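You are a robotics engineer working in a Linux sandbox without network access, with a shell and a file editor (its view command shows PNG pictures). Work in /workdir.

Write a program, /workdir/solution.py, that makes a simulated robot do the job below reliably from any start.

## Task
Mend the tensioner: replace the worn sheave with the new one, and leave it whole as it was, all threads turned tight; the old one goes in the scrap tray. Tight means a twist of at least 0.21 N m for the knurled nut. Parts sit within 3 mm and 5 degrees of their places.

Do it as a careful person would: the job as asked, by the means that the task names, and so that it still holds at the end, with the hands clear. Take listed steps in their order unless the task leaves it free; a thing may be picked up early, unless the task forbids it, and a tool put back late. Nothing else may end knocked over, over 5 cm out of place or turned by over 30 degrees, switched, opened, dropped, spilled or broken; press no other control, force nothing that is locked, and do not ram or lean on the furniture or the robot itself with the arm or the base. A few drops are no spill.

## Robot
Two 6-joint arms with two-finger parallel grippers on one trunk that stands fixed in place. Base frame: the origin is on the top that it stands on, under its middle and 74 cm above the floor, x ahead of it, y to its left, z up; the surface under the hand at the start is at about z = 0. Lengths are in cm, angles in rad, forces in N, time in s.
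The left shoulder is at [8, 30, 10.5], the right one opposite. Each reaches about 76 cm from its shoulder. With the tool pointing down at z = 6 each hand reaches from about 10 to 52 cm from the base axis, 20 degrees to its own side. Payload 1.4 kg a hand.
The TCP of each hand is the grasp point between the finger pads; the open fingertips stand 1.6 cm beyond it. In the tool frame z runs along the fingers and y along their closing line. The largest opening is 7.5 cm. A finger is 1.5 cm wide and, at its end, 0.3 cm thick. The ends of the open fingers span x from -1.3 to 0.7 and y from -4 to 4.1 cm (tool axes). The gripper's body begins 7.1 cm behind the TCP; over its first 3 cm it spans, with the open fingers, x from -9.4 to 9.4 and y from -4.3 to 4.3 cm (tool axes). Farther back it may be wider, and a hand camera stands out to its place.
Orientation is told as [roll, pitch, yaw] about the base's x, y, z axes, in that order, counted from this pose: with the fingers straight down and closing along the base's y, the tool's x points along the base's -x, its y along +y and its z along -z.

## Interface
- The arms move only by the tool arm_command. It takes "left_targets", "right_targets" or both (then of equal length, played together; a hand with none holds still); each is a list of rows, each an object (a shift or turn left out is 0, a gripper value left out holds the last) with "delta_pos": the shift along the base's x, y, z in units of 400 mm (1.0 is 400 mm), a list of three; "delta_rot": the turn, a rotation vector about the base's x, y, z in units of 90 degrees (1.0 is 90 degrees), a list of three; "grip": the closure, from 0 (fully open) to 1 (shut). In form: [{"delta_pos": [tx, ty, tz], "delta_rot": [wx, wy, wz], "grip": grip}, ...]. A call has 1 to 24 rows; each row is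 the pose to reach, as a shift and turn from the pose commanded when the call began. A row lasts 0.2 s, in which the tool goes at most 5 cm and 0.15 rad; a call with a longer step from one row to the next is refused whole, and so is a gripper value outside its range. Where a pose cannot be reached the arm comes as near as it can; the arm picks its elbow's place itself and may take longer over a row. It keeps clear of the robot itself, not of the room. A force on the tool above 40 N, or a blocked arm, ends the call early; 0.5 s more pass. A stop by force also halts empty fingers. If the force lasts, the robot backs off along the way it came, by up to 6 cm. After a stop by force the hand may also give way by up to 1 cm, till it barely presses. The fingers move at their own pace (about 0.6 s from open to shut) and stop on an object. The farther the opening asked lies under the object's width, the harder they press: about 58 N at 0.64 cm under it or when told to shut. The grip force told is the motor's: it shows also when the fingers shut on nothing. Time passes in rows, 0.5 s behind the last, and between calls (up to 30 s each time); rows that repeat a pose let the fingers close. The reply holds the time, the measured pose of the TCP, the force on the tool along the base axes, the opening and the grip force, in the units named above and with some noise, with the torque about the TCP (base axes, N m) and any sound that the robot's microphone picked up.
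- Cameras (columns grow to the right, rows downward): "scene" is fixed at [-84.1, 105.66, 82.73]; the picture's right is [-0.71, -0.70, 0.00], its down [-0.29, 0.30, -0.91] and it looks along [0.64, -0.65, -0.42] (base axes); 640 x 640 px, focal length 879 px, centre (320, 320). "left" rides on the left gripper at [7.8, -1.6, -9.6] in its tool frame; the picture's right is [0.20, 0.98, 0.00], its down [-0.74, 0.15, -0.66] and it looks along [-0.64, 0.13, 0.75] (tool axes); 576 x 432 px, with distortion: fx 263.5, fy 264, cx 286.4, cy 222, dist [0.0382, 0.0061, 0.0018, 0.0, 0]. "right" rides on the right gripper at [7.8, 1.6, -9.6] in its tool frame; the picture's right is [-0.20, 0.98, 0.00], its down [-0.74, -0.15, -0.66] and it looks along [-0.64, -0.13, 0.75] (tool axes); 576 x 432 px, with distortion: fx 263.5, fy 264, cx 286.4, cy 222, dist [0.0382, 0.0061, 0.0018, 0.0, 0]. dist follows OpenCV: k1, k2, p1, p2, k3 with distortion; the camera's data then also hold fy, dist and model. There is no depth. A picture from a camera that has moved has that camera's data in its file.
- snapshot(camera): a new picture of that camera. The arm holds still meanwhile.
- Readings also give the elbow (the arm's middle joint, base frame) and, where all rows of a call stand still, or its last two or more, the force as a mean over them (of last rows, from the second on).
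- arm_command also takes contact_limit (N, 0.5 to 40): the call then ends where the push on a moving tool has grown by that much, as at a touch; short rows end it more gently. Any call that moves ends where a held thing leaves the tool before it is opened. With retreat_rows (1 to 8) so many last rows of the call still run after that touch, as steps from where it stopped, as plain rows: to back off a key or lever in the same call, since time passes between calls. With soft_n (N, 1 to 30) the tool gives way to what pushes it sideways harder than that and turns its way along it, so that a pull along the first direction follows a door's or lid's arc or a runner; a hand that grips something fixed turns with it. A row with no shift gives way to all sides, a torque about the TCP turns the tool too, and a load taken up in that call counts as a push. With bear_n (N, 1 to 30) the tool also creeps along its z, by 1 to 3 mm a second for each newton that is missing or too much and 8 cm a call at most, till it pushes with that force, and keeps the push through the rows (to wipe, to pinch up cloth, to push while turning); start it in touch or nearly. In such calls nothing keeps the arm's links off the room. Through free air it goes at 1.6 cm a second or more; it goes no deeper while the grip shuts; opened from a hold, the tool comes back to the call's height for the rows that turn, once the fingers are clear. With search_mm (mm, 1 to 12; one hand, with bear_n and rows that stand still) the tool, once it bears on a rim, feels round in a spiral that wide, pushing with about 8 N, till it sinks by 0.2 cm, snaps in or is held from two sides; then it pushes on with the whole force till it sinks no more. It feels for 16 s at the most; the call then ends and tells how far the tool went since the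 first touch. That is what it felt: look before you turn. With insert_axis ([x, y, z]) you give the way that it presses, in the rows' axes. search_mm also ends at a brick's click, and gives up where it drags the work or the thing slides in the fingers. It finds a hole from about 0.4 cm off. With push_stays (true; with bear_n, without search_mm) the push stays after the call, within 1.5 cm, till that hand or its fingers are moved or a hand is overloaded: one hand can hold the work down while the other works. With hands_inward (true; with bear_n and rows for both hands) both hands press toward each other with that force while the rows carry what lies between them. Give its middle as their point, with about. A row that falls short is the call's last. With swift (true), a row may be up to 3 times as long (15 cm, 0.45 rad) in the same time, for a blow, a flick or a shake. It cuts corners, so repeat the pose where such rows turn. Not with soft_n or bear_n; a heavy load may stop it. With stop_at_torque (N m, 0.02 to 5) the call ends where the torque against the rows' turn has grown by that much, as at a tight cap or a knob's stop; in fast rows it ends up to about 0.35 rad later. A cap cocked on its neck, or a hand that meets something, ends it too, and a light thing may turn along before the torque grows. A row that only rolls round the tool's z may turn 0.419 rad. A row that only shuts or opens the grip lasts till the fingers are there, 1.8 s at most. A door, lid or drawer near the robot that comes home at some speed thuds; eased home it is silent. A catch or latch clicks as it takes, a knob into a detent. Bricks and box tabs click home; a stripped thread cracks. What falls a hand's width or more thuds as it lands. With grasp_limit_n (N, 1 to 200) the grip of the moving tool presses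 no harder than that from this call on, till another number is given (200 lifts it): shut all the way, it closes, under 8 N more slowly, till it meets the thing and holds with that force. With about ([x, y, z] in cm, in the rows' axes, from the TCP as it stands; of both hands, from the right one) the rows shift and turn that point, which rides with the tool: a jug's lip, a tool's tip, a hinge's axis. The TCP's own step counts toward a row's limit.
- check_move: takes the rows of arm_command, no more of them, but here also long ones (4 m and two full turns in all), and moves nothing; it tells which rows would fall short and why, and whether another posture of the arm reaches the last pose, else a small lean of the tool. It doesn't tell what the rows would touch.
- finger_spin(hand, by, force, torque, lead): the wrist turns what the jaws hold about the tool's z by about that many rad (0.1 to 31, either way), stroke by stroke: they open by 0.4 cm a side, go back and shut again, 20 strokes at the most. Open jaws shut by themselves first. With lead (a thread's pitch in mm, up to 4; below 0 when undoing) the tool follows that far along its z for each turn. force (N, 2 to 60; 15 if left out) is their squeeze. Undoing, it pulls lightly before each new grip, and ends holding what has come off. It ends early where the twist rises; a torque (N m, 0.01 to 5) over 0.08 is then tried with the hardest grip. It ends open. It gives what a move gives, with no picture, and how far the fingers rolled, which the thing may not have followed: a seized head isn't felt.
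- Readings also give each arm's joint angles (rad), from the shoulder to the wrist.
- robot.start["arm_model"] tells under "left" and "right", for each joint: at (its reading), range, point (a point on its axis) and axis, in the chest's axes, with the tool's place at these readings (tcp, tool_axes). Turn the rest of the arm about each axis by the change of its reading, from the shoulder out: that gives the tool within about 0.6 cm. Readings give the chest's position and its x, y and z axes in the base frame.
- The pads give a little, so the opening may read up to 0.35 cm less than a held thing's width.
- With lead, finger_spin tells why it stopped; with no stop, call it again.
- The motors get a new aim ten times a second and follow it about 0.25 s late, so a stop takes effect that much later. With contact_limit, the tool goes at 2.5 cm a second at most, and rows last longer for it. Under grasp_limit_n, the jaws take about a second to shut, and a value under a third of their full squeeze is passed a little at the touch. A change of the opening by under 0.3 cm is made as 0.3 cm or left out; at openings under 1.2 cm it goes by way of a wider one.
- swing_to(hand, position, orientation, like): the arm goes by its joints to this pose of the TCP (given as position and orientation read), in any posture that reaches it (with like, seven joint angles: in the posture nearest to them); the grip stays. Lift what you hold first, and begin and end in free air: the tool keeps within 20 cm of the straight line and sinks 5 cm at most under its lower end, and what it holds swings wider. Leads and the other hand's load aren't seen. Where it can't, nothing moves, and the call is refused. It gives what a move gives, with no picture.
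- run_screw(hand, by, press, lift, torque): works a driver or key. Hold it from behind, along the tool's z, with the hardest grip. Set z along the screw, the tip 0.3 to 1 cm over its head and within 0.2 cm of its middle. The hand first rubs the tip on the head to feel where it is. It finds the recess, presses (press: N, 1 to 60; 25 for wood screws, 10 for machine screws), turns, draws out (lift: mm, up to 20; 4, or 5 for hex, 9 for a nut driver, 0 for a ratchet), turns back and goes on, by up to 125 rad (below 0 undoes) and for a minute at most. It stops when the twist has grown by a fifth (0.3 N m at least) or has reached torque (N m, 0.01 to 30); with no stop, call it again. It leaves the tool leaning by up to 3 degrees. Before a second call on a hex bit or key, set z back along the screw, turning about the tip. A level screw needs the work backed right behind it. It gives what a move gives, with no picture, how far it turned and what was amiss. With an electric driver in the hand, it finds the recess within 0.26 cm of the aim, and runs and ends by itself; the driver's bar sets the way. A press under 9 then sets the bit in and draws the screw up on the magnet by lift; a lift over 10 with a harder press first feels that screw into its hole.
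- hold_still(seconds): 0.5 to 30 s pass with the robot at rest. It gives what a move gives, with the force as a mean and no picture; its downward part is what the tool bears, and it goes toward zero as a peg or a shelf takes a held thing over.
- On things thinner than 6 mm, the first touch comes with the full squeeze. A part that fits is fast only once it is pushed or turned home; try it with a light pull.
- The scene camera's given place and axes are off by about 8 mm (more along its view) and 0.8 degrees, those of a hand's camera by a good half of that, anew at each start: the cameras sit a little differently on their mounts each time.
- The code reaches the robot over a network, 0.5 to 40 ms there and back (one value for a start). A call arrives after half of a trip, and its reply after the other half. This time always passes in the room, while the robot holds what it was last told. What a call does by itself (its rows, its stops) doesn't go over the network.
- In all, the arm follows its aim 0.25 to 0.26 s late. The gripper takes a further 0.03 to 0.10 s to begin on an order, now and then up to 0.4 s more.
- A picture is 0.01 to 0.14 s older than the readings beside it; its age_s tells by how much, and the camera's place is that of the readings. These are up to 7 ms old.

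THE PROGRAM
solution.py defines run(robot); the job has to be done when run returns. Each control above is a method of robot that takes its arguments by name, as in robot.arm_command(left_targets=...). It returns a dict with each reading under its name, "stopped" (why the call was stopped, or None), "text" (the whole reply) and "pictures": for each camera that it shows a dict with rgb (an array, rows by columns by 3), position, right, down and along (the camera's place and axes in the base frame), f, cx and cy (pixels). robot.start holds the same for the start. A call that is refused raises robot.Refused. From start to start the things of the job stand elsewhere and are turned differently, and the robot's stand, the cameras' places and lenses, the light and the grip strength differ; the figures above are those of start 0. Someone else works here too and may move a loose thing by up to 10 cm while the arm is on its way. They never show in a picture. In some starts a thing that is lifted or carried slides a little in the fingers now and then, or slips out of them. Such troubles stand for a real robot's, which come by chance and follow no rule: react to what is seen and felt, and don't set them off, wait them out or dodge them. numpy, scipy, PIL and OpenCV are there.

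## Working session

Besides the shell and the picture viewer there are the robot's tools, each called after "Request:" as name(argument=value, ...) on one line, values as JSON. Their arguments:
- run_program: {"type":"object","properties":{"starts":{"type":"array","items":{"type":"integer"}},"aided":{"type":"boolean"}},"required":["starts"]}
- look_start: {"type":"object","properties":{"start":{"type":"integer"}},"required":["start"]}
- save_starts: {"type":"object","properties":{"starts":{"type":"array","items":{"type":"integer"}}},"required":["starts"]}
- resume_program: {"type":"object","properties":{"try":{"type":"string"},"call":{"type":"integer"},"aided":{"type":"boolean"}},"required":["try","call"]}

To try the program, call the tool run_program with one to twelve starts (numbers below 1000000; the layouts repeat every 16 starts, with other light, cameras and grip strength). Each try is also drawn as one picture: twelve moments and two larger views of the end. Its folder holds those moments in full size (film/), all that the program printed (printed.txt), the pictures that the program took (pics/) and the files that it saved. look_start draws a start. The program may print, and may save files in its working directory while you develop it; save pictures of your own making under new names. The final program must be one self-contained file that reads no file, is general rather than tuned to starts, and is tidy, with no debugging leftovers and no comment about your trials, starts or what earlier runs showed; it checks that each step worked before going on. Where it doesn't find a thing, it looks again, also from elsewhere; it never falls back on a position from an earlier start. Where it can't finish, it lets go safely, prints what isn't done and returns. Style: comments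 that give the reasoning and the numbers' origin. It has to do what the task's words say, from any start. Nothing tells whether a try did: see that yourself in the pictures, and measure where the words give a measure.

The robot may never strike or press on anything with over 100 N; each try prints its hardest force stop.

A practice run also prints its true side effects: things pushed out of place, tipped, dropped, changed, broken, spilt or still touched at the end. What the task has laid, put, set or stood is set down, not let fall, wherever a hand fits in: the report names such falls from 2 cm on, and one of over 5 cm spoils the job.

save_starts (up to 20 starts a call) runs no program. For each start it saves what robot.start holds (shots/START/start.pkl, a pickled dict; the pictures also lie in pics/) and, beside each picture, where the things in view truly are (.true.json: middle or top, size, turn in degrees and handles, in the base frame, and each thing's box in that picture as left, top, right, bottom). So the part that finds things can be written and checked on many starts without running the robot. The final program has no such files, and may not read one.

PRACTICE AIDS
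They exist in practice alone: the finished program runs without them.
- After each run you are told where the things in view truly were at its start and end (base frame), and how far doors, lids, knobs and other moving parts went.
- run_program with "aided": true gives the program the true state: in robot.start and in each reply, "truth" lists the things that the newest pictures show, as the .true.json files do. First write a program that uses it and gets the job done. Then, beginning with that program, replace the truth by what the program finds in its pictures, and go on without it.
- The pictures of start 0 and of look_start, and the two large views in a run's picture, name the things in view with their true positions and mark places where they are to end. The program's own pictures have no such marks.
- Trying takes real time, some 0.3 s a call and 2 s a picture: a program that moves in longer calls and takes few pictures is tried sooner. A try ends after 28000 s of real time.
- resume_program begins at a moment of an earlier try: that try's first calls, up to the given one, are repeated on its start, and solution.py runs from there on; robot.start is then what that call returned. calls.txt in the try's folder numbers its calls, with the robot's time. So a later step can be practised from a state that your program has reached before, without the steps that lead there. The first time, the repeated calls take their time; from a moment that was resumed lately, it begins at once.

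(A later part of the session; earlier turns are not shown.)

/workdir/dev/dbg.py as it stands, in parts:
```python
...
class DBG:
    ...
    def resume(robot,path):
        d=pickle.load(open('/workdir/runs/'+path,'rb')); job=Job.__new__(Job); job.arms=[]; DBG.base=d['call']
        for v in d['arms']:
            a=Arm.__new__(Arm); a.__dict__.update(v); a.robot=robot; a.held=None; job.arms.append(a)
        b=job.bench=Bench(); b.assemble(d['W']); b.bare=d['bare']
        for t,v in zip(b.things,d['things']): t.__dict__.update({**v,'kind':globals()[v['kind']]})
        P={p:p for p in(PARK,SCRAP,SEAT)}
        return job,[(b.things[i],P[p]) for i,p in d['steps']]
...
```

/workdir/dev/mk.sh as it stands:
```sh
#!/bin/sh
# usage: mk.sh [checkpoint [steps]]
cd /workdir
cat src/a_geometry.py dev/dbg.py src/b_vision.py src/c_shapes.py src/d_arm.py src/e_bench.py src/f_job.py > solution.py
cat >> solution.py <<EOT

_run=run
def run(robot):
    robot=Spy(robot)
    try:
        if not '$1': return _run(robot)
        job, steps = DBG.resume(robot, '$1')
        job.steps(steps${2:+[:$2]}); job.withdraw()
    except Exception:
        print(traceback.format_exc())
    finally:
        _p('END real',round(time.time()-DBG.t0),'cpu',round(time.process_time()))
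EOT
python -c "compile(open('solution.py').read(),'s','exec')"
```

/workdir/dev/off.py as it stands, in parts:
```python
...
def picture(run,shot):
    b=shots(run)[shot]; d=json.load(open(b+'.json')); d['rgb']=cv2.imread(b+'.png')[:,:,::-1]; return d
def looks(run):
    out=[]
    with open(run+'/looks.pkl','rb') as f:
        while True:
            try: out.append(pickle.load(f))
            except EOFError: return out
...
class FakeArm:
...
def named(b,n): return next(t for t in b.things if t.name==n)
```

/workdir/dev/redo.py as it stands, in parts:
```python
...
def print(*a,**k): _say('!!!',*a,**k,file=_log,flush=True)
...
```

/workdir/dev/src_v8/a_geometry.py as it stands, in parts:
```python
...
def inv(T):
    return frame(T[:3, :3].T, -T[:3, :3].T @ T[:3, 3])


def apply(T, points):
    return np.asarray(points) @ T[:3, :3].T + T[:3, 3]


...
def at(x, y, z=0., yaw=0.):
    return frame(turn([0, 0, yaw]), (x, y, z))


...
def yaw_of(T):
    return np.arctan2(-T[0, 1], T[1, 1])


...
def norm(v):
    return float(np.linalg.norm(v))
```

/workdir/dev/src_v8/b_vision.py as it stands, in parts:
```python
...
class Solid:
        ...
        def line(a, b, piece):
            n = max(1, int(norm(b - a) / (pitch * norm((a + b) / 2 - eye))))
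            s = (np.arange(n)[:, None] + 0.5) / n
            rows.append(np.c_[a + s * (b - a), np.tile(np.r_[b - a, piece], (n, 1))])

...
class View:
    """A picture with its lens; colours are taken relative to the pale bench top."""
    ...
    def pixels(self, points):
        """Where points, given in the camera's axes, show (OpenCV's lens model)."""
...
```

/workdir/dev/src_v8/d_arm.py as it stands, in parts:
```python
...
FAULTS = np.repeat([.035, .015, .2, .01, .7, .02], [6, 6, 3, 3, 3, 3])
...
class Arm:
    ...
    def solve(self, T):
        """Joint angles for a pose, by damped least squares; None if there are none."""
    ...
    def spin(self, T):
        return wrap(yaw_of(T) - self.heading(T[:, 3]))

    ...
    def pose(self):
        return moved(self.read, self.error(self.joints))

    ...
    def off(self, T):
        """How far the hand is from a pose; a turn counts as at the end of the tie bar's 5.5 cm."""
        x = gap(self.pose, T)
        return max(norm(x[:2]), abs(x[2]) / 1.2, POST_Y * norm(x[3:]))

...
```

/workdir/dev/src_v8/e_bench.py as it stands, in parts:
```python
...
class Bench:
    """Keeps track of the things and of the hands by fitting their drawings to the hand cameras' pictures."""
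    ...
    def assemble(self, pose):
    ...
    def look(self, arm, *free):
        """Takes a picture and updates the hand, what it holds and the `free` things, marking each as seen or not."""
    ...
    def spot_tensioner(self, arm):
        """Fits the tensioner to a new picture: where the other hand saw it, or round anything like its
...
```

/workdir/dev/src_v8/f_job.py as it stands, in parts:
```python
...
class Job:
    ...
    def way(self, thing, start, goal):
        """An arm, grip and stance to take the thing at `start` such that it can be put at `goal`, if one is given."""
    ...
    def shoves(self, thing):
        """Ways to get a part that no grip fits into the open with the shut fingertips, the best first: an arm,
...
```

```bash
cd /workdir; cat > dev/reachmap.py <<'E'
exec(open('/workdir/dev/off.py').read())
class R:
    start=pickle.load(open('/workdir/shots/6/start.pkl','rb'))
def setup(px=30.5,py=-10):
    job=Job(R); b=job.bench; b.assemble(at(px,py)); return job,b
if __name__=='__main__':
    job,b=setup()
    nut=b.nuts[1]; nut.mounted=False
    for x in np.arange(14,-3,-1.):
        row=''
        for y in np.arange(24,-25,-2.):
            if np.hypot(x,y)<6: row+=' #'; continue
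            nut.pose=at(x,y)
            if job.way(nut,nut.pose,None): row+=' .'
            elif next(job.shoves(nut),None): row+=' s'
            else: row+=' X'
        print(f'{x:4.0f}',row,flush=True)
E
time python dev/reachmap.py
```

```text
  14  . . . . . . . . . . . . . . . . . . . . . . . . X
  13  . . . . . . . . . . . . . . . . . . . . . . . . .
  12  . . . . . . . . . . . . . . . . . . . . . . . s s
  11  X s . . . . . . . . . . . . . . . . . . . . . s X
  10  X s . . . . . . . . . . . . . . . . . . . . . s X
   9  X s . . . . . . . . . . . . . . . . . . . . . s X
   8  X s s . . . . . . . . . s . . . . . . . . . s s X
   7  X s s . . . . . . . . . X . . . . . . . . . s s X
   6  X s s . . . . . . . . X X X . . . . . . . . s s X
   5  X s s . . . . . . . X # # # X . . . . . . . s s X
   4  X s s . . . . . . . # # # # # . . . . . . . s s X
   3  X s . . . . . . . X # # # # # X . . . . . . . s X
   2  X s . . . . . . s X # # # # # X s . . . . . . s X
   1  X s . . . . . . . X # # # # # X . . . . . . . s X
   0  . . . . . . . . . X # # # # # X . . . . . . . . .
  -1  . . . . . . . . . X # # # # # X . . . . . . . . .
  -2  . . . . . . . . . X # # # # # X . . . . . . . . .
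real	0m51.582s
user	0m50.796s
sys	0m0.067s
```

```bash
cd /workdir; python - <<'E'
import cv2,numpy as np
r='/workdir/runs/045_start60006/pics/'
ims=[cv2.imread(r+f'{n}_right.png') for n in (483,487,490,493)]
cv2.imwrite('/workdir/pics/n60006.png',np.vstack([np.hstack(ims[:2]),np.hstack(ims[2:])]))
E
sh dev/mk.sh
```

```text
(no output)
```

View /workdir/pics/n60006.png

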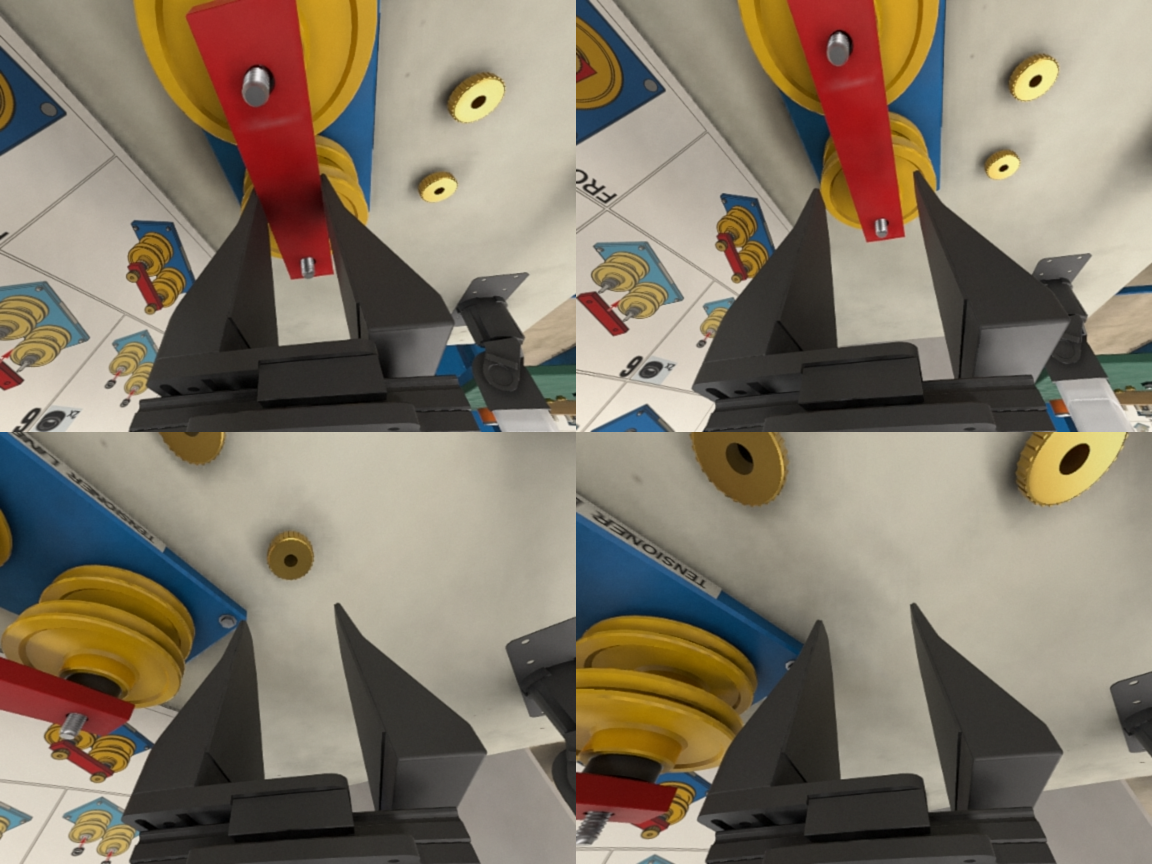

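Request:
run_program(starts=[60006])

```text
start 60006: the program ran to its end; ended at 900 s after 653 calls; force stops 0; side effects: none; picture: runs/046_start60006/film.png
truly, at the start (base frame, cm): sheave middle [30.5, -4.5, 3.0], turned -90.0 degrees; sheave middle [30.5, -15.5, 3.0], turned -90.0 degrees; sheave middle [30.5, -4.5, 6.3], turned -90.0 degrees; shaft spacer middle [30.5, -4.5, 8.0], turned -90.0 degrees; sheave middle [17.6, 12.3, 1.2], turned 13.0 degrees; shaft spacer middle [30.5, -15.5, 8.0], turned -90.0 degrees; tie bar middle [30.5, -10.0, 9.0], turned -90.0 degrees; knurled nut middle [30.5, -4.5, 10.2], turned -90.0 degrees; knurled nut middle [30.5, -15.5, 10.2], turned -90.0 degrees; worn sheave middle [30.5, -15.5, 6.3], turned -90.0 degrees; scrap top [23.8, -36.6, 0.4], turned -70.0 degrees; scrap tray middle [23.8, -36.6, 1.6], turned -70.0 degrees; tensioner leaflet middle [52.8, -9.0, 13.3], turned -86.0 degrees; sheave grease tin middle [68.0, 35.0, 3.8], turned -131.0 degrees; repair clipboard middle [63.0, -58.0, 0.6], turned -99.0 degrees
truly, at the end (base frame, cm): sheave middle [30.5, -4.5, 3.0], turned -90.0 degrees; sheave middle [30.5, -15.5, 3.0], turned -90.0 degrees; sheave middle [30.5, -4.5, 6.3], turned -90.0 degrees; shaft spacer middle [30.5, -4.5, 8.0], turned -90.0 degrees; sheave middle [30.5, -15.5, 6.3], turned -35.0 degrees; shaft spacer middle [30.5, -15.5, 8.0], turned -90.0 degrees; tie bar middle [30.5, -10.0, 9.0], turned -90.0 degrees; knurled nut middle [30.5, -4.5, 10.2], turned 173.0 degrees; knurled nut middle [30.5, -15.5, 10.2], turned -23.0 degrees; worn sheave middle [23.8, -36.6, 1.6], turned -140.0 degrees; scrap top [23.8, -36.6, 0.4], turned -70.0 degrees; scrap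 tray middle [23.8, -36.6, 1.6], turned -70.0 degrees; tensioner leaflet middle [52.8, -9.0, 13.3], turned -86.0 degrees
```

```bash
cd /workdir; grep -n "STEP left nut on the tens" -A12 runs/046_start60006/log.txt | cut -c1-330; cat > dev/r1.py <<'E'
exec(open('/workdir/dev/off.py').read())
run='/workdir/runs/046_start60006'; bad='/workdir/runs/045_start60006'
Ls=looks(run)
d=json.load(open(bad+'/pics/493_right.json'))
best=min(Ls,key=lambda L:norm(np.array(picture(run,L['shot'])['position'])-d['position'])+abs(L['call']-447)*0.01 if abs(L['call']-447)<40 else 99)
print(best['n'],best['call'],picture(run,best['shot'])['position'],d['position'])
E
python dev/r1.py
```

```text
474:STEP left nut on the tensioner call 431 real 484 cpu 25
475-   [433] t=563.6 r pos [17.68 -2.61 13.77] spin 0 lag [-0.16 -0.28  0.02] [-0.1  0.6  0.3] F [-0.4 -1.3 -1.5] w 4.32 0.1   
476-   [434] t=565.1 r pos [17.8  -2.35  8.36] spin 0 lag [-0.05  0.05  0.36] [ 0.4 -0.  -0.2] F [ 0.6 -0.5  0.6] w 4.32 0.1   
477-  look 116 [435] r pos [17.92 -2.46  8.39] surprise [ 0.03 -0.04  0.01] [ 0.2 -0.  -0. ] sd 0.04 190/205 | right nut 24/25 [18.12 -9.92 -0.  ] | left nut 49/50 [17.83 -2.13 -0.  ]
478-   [436] t=567.2 r pos [17.76 -2.44  4.15] spin 0 lag [0.03 0.03 0.34] [ 0.4  0.2 -0.1] F [0.1 0.1 0.5] w 4.32 0.1   
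479-  look 117 [437] r pos [17.82 -2.44  4.19] surprise [ 0.07 -0.06  0.02] [ 0.1 -0.  -0.1] sd 0.04 97/100 | right nut 39/49 [18.14 -9.94 -0.  ] | left nut 60/60 [17.82 -2.12 -0.  ]
480-   [438] t=568.9 r pos [17.7  -2.29  1.94] spin 0 lag [0.05 0.11 0.31] [0.4 0.2 0. ] F [1.1 0.6 1.3] w 4.32 0.1   
481-  look 118 [439] r pos [17.71 -2.27  1.96] surprise [ 0.04 -0.06  0.05] [ 0.1  0.  -0.1] sd 0.06 70/72 | right nut 48/62 [18.12 -9.94 -0.  ] | left nut 68/69 [17.82 -2.09 -0.  ]
482-   [440] t=570.5 r pos [17.63 -2.34  1.93] spin 0 lag [0.   0.07 0.28] [ 0.2 -0.2  0.2] F [0.2 0.2 1.3] w 2.69 56.0   
483-   [441] t=575.5 r pos [17.68 -2.19 13.94] spin 0 lag [ 0.04  0.14 -0.2 ] [-0.1  0.1 -0.1] F [-0.6 -1.3 -2.2] w 2.69 56.1   
484-  look 119 [442] r pos [17.69 -2.12 13.92] surprise [ 0.01 -0.    0.03] [ 0.1 -0.1 -0. ] sd 0.05 205/209 | right nut 5/5 [18.13 -9.9  -0.  ] | left nut 44/44 [17.83 -1.86 11.92] ax [0.3 1.5] in [-0.02 -0.01  2.02]
485-   [443] t=577.6 r pos [29.77 -5.64 14.22] spin 0 lag [-0.2  -0.05  0.  ] [ 0.1 -0.3 -0.1] F [-2.2 -0.7 -1.2] w 2.69 55.7   
486-  look 120 [444] r pos [29.77 -5.59 14.27] surprise [-0.04  0.03  0.07] [-0.   0.1  0.1] sd 0.03 272/274 | left nut 37/41 [30.   -5.38 12.33] ax [0.1 0.2] in [ 0.01 -0.01  1.97]
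117 437 [13.91, -8.43, 13.11] [13.98, -8.45, 13.15]
```

```bash
cd /workdir; cat > dev/r1.py <<'E'
exec(open('/workdir/dev/off.py').read())
run='/workdir/runs/046_start60006'; bad='/workdir/runs/045_start60006'
L=next(L for L in looks(run) if L['n']==117)
d=json.load(open(bad+'/pics/493_right.json')); d['rgb']=cv2.imread(bad+'/pics/493_right.png')[:,:,::-1]
class R: start=pickle.load(open('/workdir/shots/6/start.pkl','rb'))
job,steps=DBG.resume(None,'046_start60006/ck_431.pkl'); b=job.bench; arm=job.arms[0]
named(b,'right nut').pose=at(18.0,-8.1); nut=named(b,'left nut'); nut.pose=at(17.82,-2.12)
arm.opening=L['opening']; arm.joints=L['joints']
def snap():
    arm.view=View(d); arm.read=arm.view.pose@inv(arm.told_mount); arm.residue=np.zeros(6)
arm.snapshot=snap
_p=_say
b.look(arm,nut)
for t in b.nuts: print(t.name,None if t.pose is None else t.pose[:3,3],t.fallen,t.seen)
print(job.way(nut,nut.pose,None))
print(next(job.shoves(nut),None))
for x,y in product((8.8,9.3,9.8),(-1.1,-.6,0)):
    nut.pose=at(x,y); w=job.way(nut,nut.pose,None); print(x,y,w and (w[0].name,np.degrees(w[0].spin(w[2]@w[1])),(w[2]@w[1])[:3,2]))
E
cd /tmp; python /workdir/dev/r1.py
```

```text
Traceback (most recent call last):
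  File "/workdir/dev/r1.py", line 13, in <module>
    b.look(arm,nut)
    ~~~~~~^^^^^^^^^
  File "<string>", line 964, in look
  File "<string>", line 142, in look
AttributeError: type object 'DBG' has no attribute 'shots'. Did you mean: 'spot'?
```

```bash
cd /workdir; sed -i 's/^_p=_say/_p=_say; DBG.shots=0; DBG.reply={}/' dev/r1.py; cd /tmp; python /workdir/dev/r1.py
```

```text
  look 0 [431] r pos [17.93 -2.5   4.2 ] surprise [ 0.09 -0.05  0.03] [ 0.1 -0.  -0.1] sd 0.04 95/99 | right nut 1/71 [18.07 -8.17  0.  ] | left nut 0/60 [17.82 -2.12  0.  ]
  spot right nut [ 18. -10.   0.] -> [17.96 -9.96 -0.  ] yaw -0 tilt 0 39/48
  spot right nut [ 9. -3.  0.] -> [ 8.62 -3.17 -0.  ] yaw -0 tilt 0 27/41
  spot left nut [ 9. -3.  0.] -> [ 8.62 -3.17 -0.  ] yaw -0 tilt 0 27/41
right nut [17.96 -9.96 -0.  ] False True
left nut [ 8.62 -3.17 -0.  ] False True
None
None
8.8 -1.1 None
8.8 -0.6 None
8.8 0 ('left', np.float64(-61.74311051183006), array([-0.55, -0.39, -0.74]))
9.3 -1.1 ('left', np.float64(-61.67831764756352), array([-0.54, -0.39, -0.74]))
9.3 -0.6 ('left', np.float64(-61.70586956691278), array([-0.54, -0.39, -0.74]))
9.3 0 ('left', np.float64(-61.74014232775102), array([-0.54, -0.4 , -0.74]))
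9.8 -1.1 ('left', np.float64(-61.675232627807866), array([-0.53, -0.4 , -0.74]))
9.8 -0.6 ('left', np.float64(-61.70263127996273), array([-0.53, -0.4 , -0.74]))
9.8 0 ('left', np.float64(-61.73670646880458), array([-0.53, -0.4 , -0.74]))
```

```bash
cd /workdir; cat > dev/anch.py <<'E'
exec(open('/workdir/dev/off.py').read())
def rigid(P,Q,w=None):
    a,b=P.mean(0),Q.mean(0); p,q=P-a,Q-b
    yaw=np.arctan2((p[:,0]*q[:,1]-p[:,1]*q[:,0]).sum(),(p*q).sum())
    return at(*b,0,yaw)@at(*-a)
for run in sorted(glob.glob('/workdir/runs/04[0-46]_*')):
    if not os.path.exists(run+'/looks.pkl'): continue
    Ls=[L for L in looks(run)]
    W=next(t['before'] for t in Ls[-1]['things'] if t['name']=='plate')
    tr=np.array([round((W[0,3]-.5)/5)*5+.5,round(W[1,3]/5)*5])
    first=int(sorted((int(f.split('_')[-1][:-4]) for f in glob.glob(run+'/ck_*.pkl')))[0])
    S=[L for L in Ls if L['call']<=first+1][3:]
    def err(T):
        E=T@W@inv(at(*tr)); return np.r_[E[:2,3],np.degrees(yaw_of(E))]
    T=rigid(np.array([L['pose'][:2,3] for L in S]),np.array([L['read'][:2,3] for L in S]))
    print(run[-14:],'now (mast err, yaw)',err(np.eye(4)),'| survey LSQ',len(S),err(T))
E
python dev/anch.py
```

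```text
/040_start1606 now (mast err, yaw) [-0.6  -3.13  4.39] | survey LSQ 13 [-0.25 -1.12  1.21]
/040_start2409 now (mast err, yaw) [ 0.44  1.41 -1.8 ] | survey LSQ 13 [ 0.35  0.58 -0.45]
040_start30051 now (mast err, yaw) [ 0.06 -0.84  1.67] | survey LSQ 12 [ 0.2  -0.27  0.5 ]
040_start30085 now (mast err, yaw) [ 0.54 -3.47  4.58] | survey LSQ 13 [ 0.18 -1.28  1.27]
040_start30102 now (mast err, yaw) [-0.56 -3.19  4.49] | survey LSQ 13 [-0.23 -1.16  1.2 ]
/040_start3210 now (mast err, yaw) [ 0.05 -0.33 -0.59] | survey LSQ 17 [ 0.7  -1.2   1.13]
040_start99991 now (mast err, yaw) [ 0.1  -0.76  0.82] | survey LSQ 12 [ 0.09 -0.37  0.63]
041_start40000 now (mast err, yaw) [ 0.33  0.15 -0.51] | survey LSQ 12 [ 0.34 -0.06 -0.08]
041_start40006 now (mast err, yaw) [-0.63 -3.24  4.57] | survey LSQ 13 [-0.26 -1.11  1.1 ]
041_start40009 now (mast err, yaw) [ 0.38  1.33 -1.54] | survey LSQ 12 [ 0.3   0.49 -0.41]
041_start40012 now (mast err, yaw) [ 0.   -2.03  2.34] | survey LSQ 13 [ 0.15 -0.8   0.89]
041_start40013 now (mast err, yaw) [-0.19  1.61 -3.54] | survey LSQ 12 [ 0.21  0.17 -0.29]
041_start40014 now (mast err, yaw) [ 0.19 -0.4   1.13] | survey LSQ 15 [ 1.15 -0.59  1.67]
041_start40015 now (mast err, yaw) [-0.25  1.42 -1.54] | survey LSQ 12 [-0.03  0.57 -0.21]
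041_start40018 now (mast err, yaw) [ 0.27 -0.95  1.54] | survey LSQ 17 [0.47 0.12 1.15]
042_start40012 now (mast err, yaw) [ 0.01 -2.08  2.48] | survey LSQ 13 [ 0.16 -0.8   0.89]
042_start40019 now (mast err, yaw) [ 0.13 -0.79  1.44] | survey LSQ 12 [ 0.24 -0.25  0.4 ]
042_start40020 now (mast err, yaw) [-0.42 -1.25  3.13] | survey LSQ 12 [-0.25 -0.11  0.43]
042_start40021 now (mast err, yaw) [ 0.57 -3.46  4.6 ] | survey LSQ 12 [ 0.18 -1.14  1.12]
042_start40023 now (mast err, yaw) [ 0.04 -0.65  0.69] | survey LSQ 15 [ 0.2  -0.5   0.78]
042_start40024 now (mast err, yaw) [-0.15 -0.51  1.09] | survey LSQ 13 [ 0.06 -0.14  0.33]
042_start40026 now (mast err, yaw) [ 0.12 -0.35 -0.54] | survey LSQ 12 [ 0.07 -0.29  0.32]
042_start40027 now (mast err, yaw) [-0.16 -0.78  1.32] | survey LSQ 12 [-0.1  -0.17  0.28]
043_start40019 now (mast err, yaw) [ 0.17 -0.74  1.32] | survey LSQ 12 [ 0.24 -0.26  0.4 ]
043_start40020 now (mast err, yaw) [-0.41 -1.22  3.07] | survey LSQ 12 [-0.27 -0.1   0.41]
043_start40028 now (mast err, yaw) [ 0.06 -1.92  1.94] | survey LSQ 14 [ 0.22 -0.85  0.75]
043_start40029 now (mast err, yaw) [-0.1   1.52 -3.18] | survey LSQ 16 [ 0.78 -0.77  0.61]
043_start40030 now (mast err, yaw) [ 0.08 -0.27  0.88] | survey LSQ 22 [ 1.09 -0.62  2.48]
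043_start40032 now (mast err, yaw) [ 0.38  0.04 -0.21] | survey LSQ 12 [ 0.28 -0.05 -0.04]
043_start40033 now (mast err, yaw) [-0.01 -1.32  2.46] | survey LSQ 19 [-0.04  0.27  0.43]
043_start40036 now (mast err, yaw) [-0.42 -1.29  3.29] | survey LSQ 12 [-0.21 -0.13  0.4 ]
044_start40030 now (mast err, yaw) [ 0.07 -0.22  0.79] | survey LSQ 19 [ 0.48 -0.3   0.78]
044_start40037 now (mast err, yaw) [ 0.54 -3.51  4.78] | survey LSQ 13 [ 0.1  -1.29  1.36]
046_start60006 now (mast err, yaw) [-0.64 -3.34  4.78] | survey LSQ 13 [-0.27 -1.13  1.15]
```

```bash
cd /workdir; cat > dev/anch2.py <<'E'
exec(open('/workdir/dev/off.py').read())
res=[]
for run in sorted(glob.glob('/workdir/runs/04[0-46]_*')):
    cks=sorted((int(f.split('_')[-1][:-4]) for f in glob.glob(run+'/ck_*.pkl')))
    if not cks: continue
    row=[]
    for ck in (cks[0],cks[-1]):
        d=pickle.load(open(run+f'/ck_{ck}.pkl','rb')); W=d['W']
        tr=np.array([round((W[0,3]-.5)/5)*5+.5,round(W[1,3]/5)*5])
        def err(T):
            E=T@W@inv(at(*tr)); return np.r_[E[:2,3],np.degrees(yaw_of(E))]
        H=np.zeros((3,3)); v=np.zeros(3); P0=np.diag(FAULTS**2); I=np.linalg.inv(P0)
        for a in d['arms']:
            G=np.zeros((24,3)); G[18,0]=G[19,1]=G[23,2]=1; G[18,2]=-a['foot'][1]; G[19,2]=a['foot'][0]
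            H+=G.T@I@(P0-a['fault_doubt'])@I@G; v+=G.T@I@a['faults']
        g=-np.linalg.solve(H,v)
        feet=np.array([a['foot'] for a in d['arms']]); seen=feet+np.array([a['faults'][18:20] for a in d['arms']])
        yaw=np.arctan2(*(feet[1]-feet[0])[::-1])-np.arctan2(*(seen[1]-seen[0])[::-1])
        T2=at(*feet.mean(0),0,yaw)@at(*-seen.mean(0))
        row+=[err(at(g[0],g[1],0,g[2])),err(T2)]
    res.append([err(np.eye(4))]+row)
    print(run[-14:],*res[-1])
print(np.sqrt((np.array(res)**2).mean(0)))
E
python dev/anch2.py
```

```text
/040_start1606 [-0.6  -3.13  4.39] [-0.84 -0.43  2.49] [-0.77 -0.71  3.23] [-0.91 -0.37  2.25] [-0.84 -0.63  3.09]
/040_start2409 [ 0.44  1.41 -1.8 ] [ 0.31  0.18 -0.88] [ 0.33  0.3  -1.21] [ 0.26  0.23 -1.02] [ 0.28  0.27 -1.33]
040_start30051 [ 0.06 -0.84  1.67] [0.62 0.07 0.98] [ 0.58 -0.02  1.15] [0.64 0.06 0.78] [0.62 0.01 0.95]
040_start30085 [ 0.54 -3.47  4.58] [-0.53 -0.66  2.61] [-0.36 -0.87  3.44] [-0.71 -0.52  2.41] [-0.58 -0.61  3.26]
040_start30102 [-0.56 -3.19  4.49] [-0.87 -0.41  2.37] [-0.78 -0.7   3.07] [-0.87 -0.36  2.2 ] [-0.8  -0.63  3.03]
/040_start3210 [ 0.05 -0.33 -0.59] [ 0.01 -0.42  1.14] [ 0.03 -0.46  1.44] [-0.1  -0.36  0.97] [-0.09 -0.42  1.45]
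040_start99991 [ 0.1  -0.76  0.82] [-0.5   0.02  1.21] [-0.47 -0.08  1.53] [-0.66 -0.    1.06] [-0.64 -0.08  1.43]
041_start40000 [ 0.33  0.15 -0.51] [ 0.55 -0.08 -0.14] [ 0.53 -0.06 -0.21] [ 0.77 -0.07  0.2 ] [ 0.77 -0.06  0.16]
041_start40006 [-0.63 -3.24  4.57] [-0.94 -0.34  2.26] [-0.84 -0.63  3.06] [-0.94 -0.31  2.16] [-0.87 -0.57  3.02]
041_start40009 [ 0.38  1.33 -1.54] [ 0.37  0.17 -0.93] [ 0.38  0.29 -1.24] [ 0.31  0.24 -1.07] [ 0.32  0.27 -1.37]
041_start40012 [ 0.   -2.03  2.34] [-0.13 -0.31  2.14] [-0.1  -0.5   2.67] [-0.11 -0.31  2.05] [-0.07 -0.45  2.72]
041_start40013 [-0.19  1.61 -3.54] [-0.07 -0.39 -0.58] [-0.04 -0.24 -0.81] [-0.12 -0.48 -0.49] [-0.06 -0.4  -0.69]
041_start40014 [ 0.19 -0.4   1.13] [0.11 0.32 0.41] [0.13 0.27 0.42] [-0.08  0.28 -0.04] [-0.05  0.26 -0.  ]
041_start40015 [-0.25  1.42 -1.54] [-0.6   0.65 -0.62] [-0.58  0.72 -0.84] [-0.63  0.61 -0.49] [-0.61  0.69 -0.78]
041_start40018 [ 0.27 -0.95  1.54] [-0.04  0.01  0.7 ] [-0.02 -0.05  0.72] [0.03 0.01 0.56] [0.04 0.   0.65]
042_start40012 [ 0.01 -2.08  2.48] [-0.11 -0.34  2.14] [-0.08 -0.53  2.69] [-0.16 -0.31  2.01] [-0.12 -0.45  2.69]
042_start40019 [ 0.13 -0.79  1.44] [ 0.65 -0.    0.97] [ 0.61 -0.09  1.16] [ 0.71 -0.03  0.83] [ 0.69 -0.07  1.03]
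042_start40020 [-0.42 -1.25  3.13] [-1.49  0.29  0.44] [-1.4   0.22  0.54] [-1.53  0.36  0.33] [-1.46  0.35  0.43]
042_start40021 [ 0.57 -3.46  4.6 ] [-0.65 -0.63  2.48] [-0.46 -0.85  3.27] [-0.69 -0.51  2.46] [-0.57 -0.59  3.37]
042_start40023 [ 0.04 -0.65  0.69] [-0.39  0.04  1.36] [-0.38 -0.05  1.62] [-0.59 -0.03  0.99] [-0.58 -0.08  1.29]
042_start40024 [-0.15 -0.51  1.09] [-0.16 -0.05  0.44] [-0.17 -0.09  0.49] [-0.17 -0.07  0.37] [-0.18 -0.1   0.46]
042_start40026 [ 0.12 -0.35 -0.54] [-0.11 -0.32  0.71] [-0.09 -0.37  0.97] [-0.11 -0.41  0.82] [-0.11 -0.46  1.24]
042_start40027 [-0.16 -0.78  1.32] [-0.54  0.11  0.48] [-0.5   0.06  0.53] [-0.62  0.11  0.23] [-0.6   0.11  0.22]
043_start40019 [ 0.17 -0.74  1.32] [ 0.66 -0.02  0.96] [ 0.62 -0.1   1.11] [ 0.71 -0.02  0.85] [ 0.7  -0.06  1.03]
043_start40020 [-0.41 -1.22  3.07] [-1.51  0.32  0.44] [-1.42  0.24  0.57] [-1.5   0.33  0.31] [-1.43  0.35  0.43]
043_start40028 [ 0.06 -1.92  1.94] [-0.16 -0.42  2.05] [-0.12 -0.59  2.55] [-0.16 -0.41  1.96] [-0.15 -0.49  2.63]
043_start40029 [-0.1   1.52 -3.18] [ 0.01 -0.21 -0.46] [ 0.02 -0.08 -0.67] [-0.11 -0.3  -0.44] [-0.07 -0.23 -0.64]
043_start40030 [ 0.08 -0.27  0.88] [-0.2   0.28 -0.14] [-0.15  0.25 -0.14] [-0.2   0.29 -0.21] [-0.15  0.26 -0.15]
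043_start40032 [ 0.38  0.04 -0.21] [ 0.48 -0.15 -0.13] [ 0.47 -0.14 -0.18] [ 0.67 -0.04  0.18] [ 0.66 -0.04  0.2 ]
043_start40033 [-0.01 -1.32  2.46] [0.03 0.11 0.75] [0.04 0.02 0.89] [0.04 0.06 0.8 ] [0.08 0.04 0.91]
043_start40036 [-0.42 -1.29  3.29] [-1.5   0.28  0.45] [-1.41  0.22  0.53] [-1.5   0.34  0.32] [-1.42  0.36  0.44]
044_start40030 [ 0.07 -0.22  0.79] [0.1  0.4  0.41] [0.1  0.35 0.43] [-0.07  0.31  0.02] [-0.06  0.3   0.05]
044_start40037 [ 0.54 -3.51  4.78] [-0.64 -0.64  2.63] [-0.45 -0.87  3.49] [-0.58 -0.53  2.62] [-0.44 -0.68  3.51]
046_start60006 [-0.64 -3.34  4.78] [-0.91 -0.35  2.3 ] [-0.81 -0.65  3.12] [-0.92 -0.31  2.19] [-0.84 -0.58  3.06]
[[0.34 1.82 2.69]
 [0.65 0.34 1.42]
 [0.59 0.44 1.83]
 [0.68 0.31 1.33]
 [0.64 0.39 1.81]]
```

```bash
cd /workdir; cat > dev/anch3.py <<'E'
exec(open('/workdir/dev/off.py').read())
def rigid(P,Q,w=None):
    a,b=P.mean(0),Q.mean(0); p,q=P-a,Q-b
    yaw=np.arctan2((p[:,0]*q[:,1]-p[:,1]*q[:,0]).sum(),(p*q).sum())
    return at(*b,0,yaw)@at(*-a)
res=[]; seen=set()
for run in sorted(glob.glob('/workdir/runs/04[0-46]_*')):
    if not os.path.exists(run+'/looks.pkl'): continue
    Ls=[L for L in looks(run)]
    W=next(t['before'] for t in Ls[-1]['things'] if t['name']=='plate')
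    tr=np.array([round((W[0,3]-.5)/5)*5+.5,round(W[1,3]/5)*5])
    def err(T):
        E=T@W@inv(at(*tr)); return np.r_[E[:2,3],np.degrees(yaw_of(E))]
    i=next(i for i,L in enumerate(Ls) if np.allclose(next(t['before'] for t in L['things'] if t['name']=='plate'),W))
    S=Ls[i:i+12]
    def E(idx): return err(rigid(np.array([S[k]['pose'][:2,3] for k in idx]),np.array([S[k]['read'][:2,3] for k in idx])))
    row=[err(np.eye(4)),E(range(12)),E([0,6]),E([2,8]),E([3,9]),E([2,3,8,9]),E([0,2,3,6,8,9])]
    res.append(row); print(run[-14:],*[r.round(1) for r in row],[S[k]['read'][:2,3].round() for k in (0,6)])
print(np.sqrt((np.array(res)**2).mean(0))); print(abs(np.array(res)).max(0))
E
python dev/anch3.py | tail -26
```

```text
042_start40027 [-0.2 -0.8  1.3] [-0.1 -0.2  0.3] [-0.3 -0.4  0.8] [-0.5 -0.4  1.1] [-0.  -0.3  0.4] [-0.3 -0.3  0.6] [-0.3 -0.4  0.6] [array([19., 16.]), array([21., -8.])]
043_start40019 [ 0.2 -0.7  1.3] [ 0.2 -0.3  0.4] [ 0.3 -0.6  0.9] [ 0.5 -0.9  1.8] [ 0.1 -0.4  0.4] [ 0.3 -0.6  0.8] [ 0.3 -0.6  0.9] [array([19.,  4.]), array([ 17., -19.])]
043_start40020 [-0.4 -1.2  3.1] [-0.3 -0.1  0.4] [-0.5 -0.6  1.7] [-0.5 -0.4  2. ] [ 0.1 -0.2  0.6] [-0.2 -0.3  0.9] [-0.3 -0.4  1.1] [array([17.,  9.]), array([ 16., -17.])]
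043_start40028 [ 0.1 -1.9  1.9] [ 0.2 -0.8  0.8] [ 0.2 -1.4  1. ] [ 0.6 -1.8  2.5] [ 0.5 -0.8  0.3] [ 0.5 -1.3  1.1] [ 0.4 -1.3  0.9] [array([22.,  3.]), array([ 19., -20.])]
043_start40029 [-0.1  1.5 -3.2] [ 0.3  0.3 -0.2] [ 0.1  1.  -2. ] [ 0.5  0.8 -2.4] [ 0.5  0.6 -0.7] [ 0.5  0.6 -1.1] [ 0.4  0.6 -1.1] [array([19., 20.]), array([22., -4.])]
043_start40030 [ 0.1 -0.3  0.9] [ 0.1 -0.   0.1] [ 0.1 -0.2  0.9] [-0.1  0.1  0.6] [ 0.  -0.1  0.3] [-0.   0.   0.3] [-0.  -0.   0.4] [array([19., 20.]), array([22., -3.])]
043_start40032 [ 0.4  0.  -0.2] [ 0.3 -0.1 -0. ] [ 0.4  0.  -0.2] [ 0.5  0.  -0.1] [ 0.1 -0.1  0.1] [ 0.3 -0.   0. ] [ 0.3 -0.  -0. ] [array([16., 17.]), array([18., -9.])]
043_start40033 [-0.  -1.3  2.5] [ 0.2 -0.3  0.4] [ 0.1 -0.9  1.7] [ 0.3 -0.7  2.1] [ 0.2 -0.5  0.6] [ 0.2 -0.6  1. ] [ 0.2 -0.6  1.1] [array([21.,  8.]), array([ 19., -16.])]
043_start40036 [-0.4 -1.3  3.3] [-0.2 -0.1  0.4] [-0.4 -0.7  1.8] [-0.5 -0.4  2. ] [ 0.1 -0.3  0.6] [-0.2 -0.3  1. ] [-0.2 -0.4  1.1] [array([17.,  9.]), array([ 16., -17.])]
044_start40030 [ 0.1 -0.2  0.8] [0.2 0.  0.3] [ 0.  -0.2  0.8] [ 0.  -0.1  1.3] [ 0.2 -0.2  0.7] [ 0.1 -0.1  0.8] [ 0.1 -0.1  0.8] [array([19., 20.]), array([22., -3.])]
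044_start40037 [ 0.5 -3.5  4.8] [ 0.2 -1.2  1.4] [ 0.2 -2.2  2.4] [ 0.2 -2.6  3.7] [ 0.3 -1.2  0.8] [ 0.2 -1.9  1.9] [ 0.2 -2.   2. ] [array([19., 15.]), array([21., -9.])]
046_start60006 [-0.6 -3.3  4.8] [-0.2 -1.   1.2] [-0.5 -2.1  2.1] [-0.  -2.3  3.5] [ 0.2 -0.8  0.4] [ 0.1 -1.6  1.5] [-0.1 -1.6  1.4] [array([22.,  3.]), array([ 19., -20.])]
[[0.34 1.82 2.69]
 [0.21 0.59 0.7 ]
 [0.3  1.19 1.44]
 [0.39 1.36 2.23]
 [0.25 0.58 0.48]
 [0.29 0.96 1.06]
 [0.26 0.99 1.05]]
[[0.64 3.51 4.78]
 [0.34 1.2  1.36]
 [0.5  2.21 2.44]
 [0.66 2.57 3.73]
 [0.46 1.23 0.77]
 [0.53 1.89 1.88]
 [0.46 1.95 1.96]]
```

```bash
cd /workdir; cat > dev/anch4.py <<'E'
exec(open('/workdir/dev/off.py').read())
DBG.look=staticmethod(lambda *a:None)
done=set()
for run in sorted(glob.glob('/workdir/runs/04[0-46]_*')):
    if not os.path.exists(run+'/looks.pkl'): continue
    lay=int(run.split('start')[1])%16
    if lay in done: continue
    done.add(lay)
    Ls=[L for L in looks(run)]
    W=next(t['before'] for t in Ls[-1]['things'] if t['name']=='plate')
    i=next(i for i,L in enumerate(Ls) if np.allclose(next(t['before'] for t in L['things'] if t['name']=='plate'),W))
    S=Ls[i:i+12]; out=[]
    for k in (0,2,3,6,8,9):
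        L=S[k]; arm=FakeArm(run,L); arm.pose=L['read']; arm.snapshot=lambda:None
        b=Bench(); b.assemble(at(*W[:2,3]+(1,-1),0,yaw_of(W)+0.04))
        p=b.spot_tensioner(arm)
        out.append(None if p is None else (p-(inv(W)@L['pose'])[:2,3]).round(2))
    print(run[-14:],W[:2,3].round(),*out,flush=True)
E
python dev/anch4.py
```

```text
/040_start1606 [ 31. -11.] [ 0.   -0.05] [ 0.08 -0.04] None [-0.01 -0.03] [-0.05 -0.06] [ 0.04 -0.02]
/040_start2409 [31.  0.] [-0.    0.01] [-0.02 -0.01] [0.05 0.03] [-0.02  0.01] [ 0.04 -0.02] [-0.04  0.02]
040_start30051 [ 26. -10.] [-0.02 -0.  ] [ 0.   -0.03] None [-0.01 -0.03] [-0.03  0.01] [ 0.02 -0.  ]
040_start30085 [31.  4.] [-0.   -0.04] [0.03 0.02] [-0.02 -0.01] [-0.01 -0.01] [ 0.02 -0.04] [ 0.33 -0.02]
/040_start3210 [31. -1.] [0.01 0.  ] [-0.02 -0.08] [0.03 0.01] [-0.   -0.01] [ 0.08 -0.02] [ 0.31 -0.05]
040_start99991 [30. 10.] [0.01 0.  ] [0.01 0.01] [-0.01 -0.05] [ 0.01 -0.02] [0.37 0.02] None
041_start40000 [26.  5.] [-0.01  0.  ] [-0.02 -0.01] [0.05 0.03] [-0.01  0.  ] [-0.07  0.04] [-0.11  0.02]
041_start40012 [ 31. -11.] [-0.01 -0.02] [-0.01 -0.  ] None [-0.01 -0.02] [-0.03  0.03] [ 0.   -0.03]
041_start40013 [31. 10.] [-0.    0.01] [-0.03  0.04] [ 0.01 -0.01] [ 0.11 -0.04] [0.04 0.05] None
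041_start40014 [30. 10.] [-0.01  0.  ] [ 0.   -0.03] [ 0.06 -0.04] [-0.   -0.02] [ 0.48 -0.  ] None
041_start40015 [31. 11.] [-0.    0.01] [-0.01 -0.03] [-0. -0.] [-0.02  0.05] [0.24 0.07] None
041_start40018 [31. -5.] [-0.02 -0.01] [-0. -0.] [-0.01  0.03] [-0.01 -0.01] [-0.01 -0.01] [ 0.03 -0.01]
042_start40020 [25. -5.] [-0.01 -0.02] [ 0.03 -0.01] [-0.07  0.02] [ 0.02 -0.04] [-0.03 -0.02] [ 0.01 -0.01]
042_start40024 [ 31. -10.] [-0.01  0.  ] None None [-0.01 -0.02] [-0.02 -0.01] [ 0.01 -0.  ]
042_start40027 [30.  5.] [-0.02 -0.01] [-0.   -0.02] [-0.03  0.01] [-0.01  0.  ] [ 0.14 -0.01] [0.09 0.03]
043_start40033 [31. -5.] [-0.02 -0.01] [-0.13 -0.08] [-0.06  0.04] [-0.   -0.01] [-0.01  0.03] [ 0.   -0.02]
```

```bash
cd /workdir; cat > dev/mast.py <<'E'
exec(open('/workdir/dev/off.py').read())
ims=[]
for s in (0,6):
    st=pickle.load(open(f'/workdir/shots/{s}/start.pkl','rb')); v=View(st['pictures']['scene'])
    im=st['pictures']['scene']['rgb'][:,:,::-1].copy(); sc=3
    big=cv2.resize(im,None,fx=sc,fy=sc,interpolation=cv2.INTER_CUBIC)
    def px(p): return tuple(np.round((v.pixels(apply(inv(v.pose),np.array(p,float)))+.5)*sc).astype(int))
    for z in (0,5,10,15,20,30,40,50):
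        cv2.line(big,px((-20,0,z)),px((10,0,z)),(0,255,0),1)
        cv2.putText(big,str(z),px((10,0,z)),0,0.5,(0,0,255),1)
    for x in range(-20,11,5): cv2.line(big,px((x,0,0)),px((x,0,50)),(0,255,0) if x else (0,0,255),1)
    ring=[px((5.5*np.cos(a),5.5*np.sin(a),0)) for a in np.linspace(0,6.283,40)]
    cv2.polylines(big,[np.array(ring)],True,(255,0,255),1)
    c=px((-5,0,22)); ims.append(big[max(0,c[1]-520):max(0,c[1]-520)+1000,c[0]-300:c[0]+300])
cv2.imwrite('/workdir/pics/mast.png',np.hstack(ims))
E
python dev/mast.py
```

```text
(no output)
```

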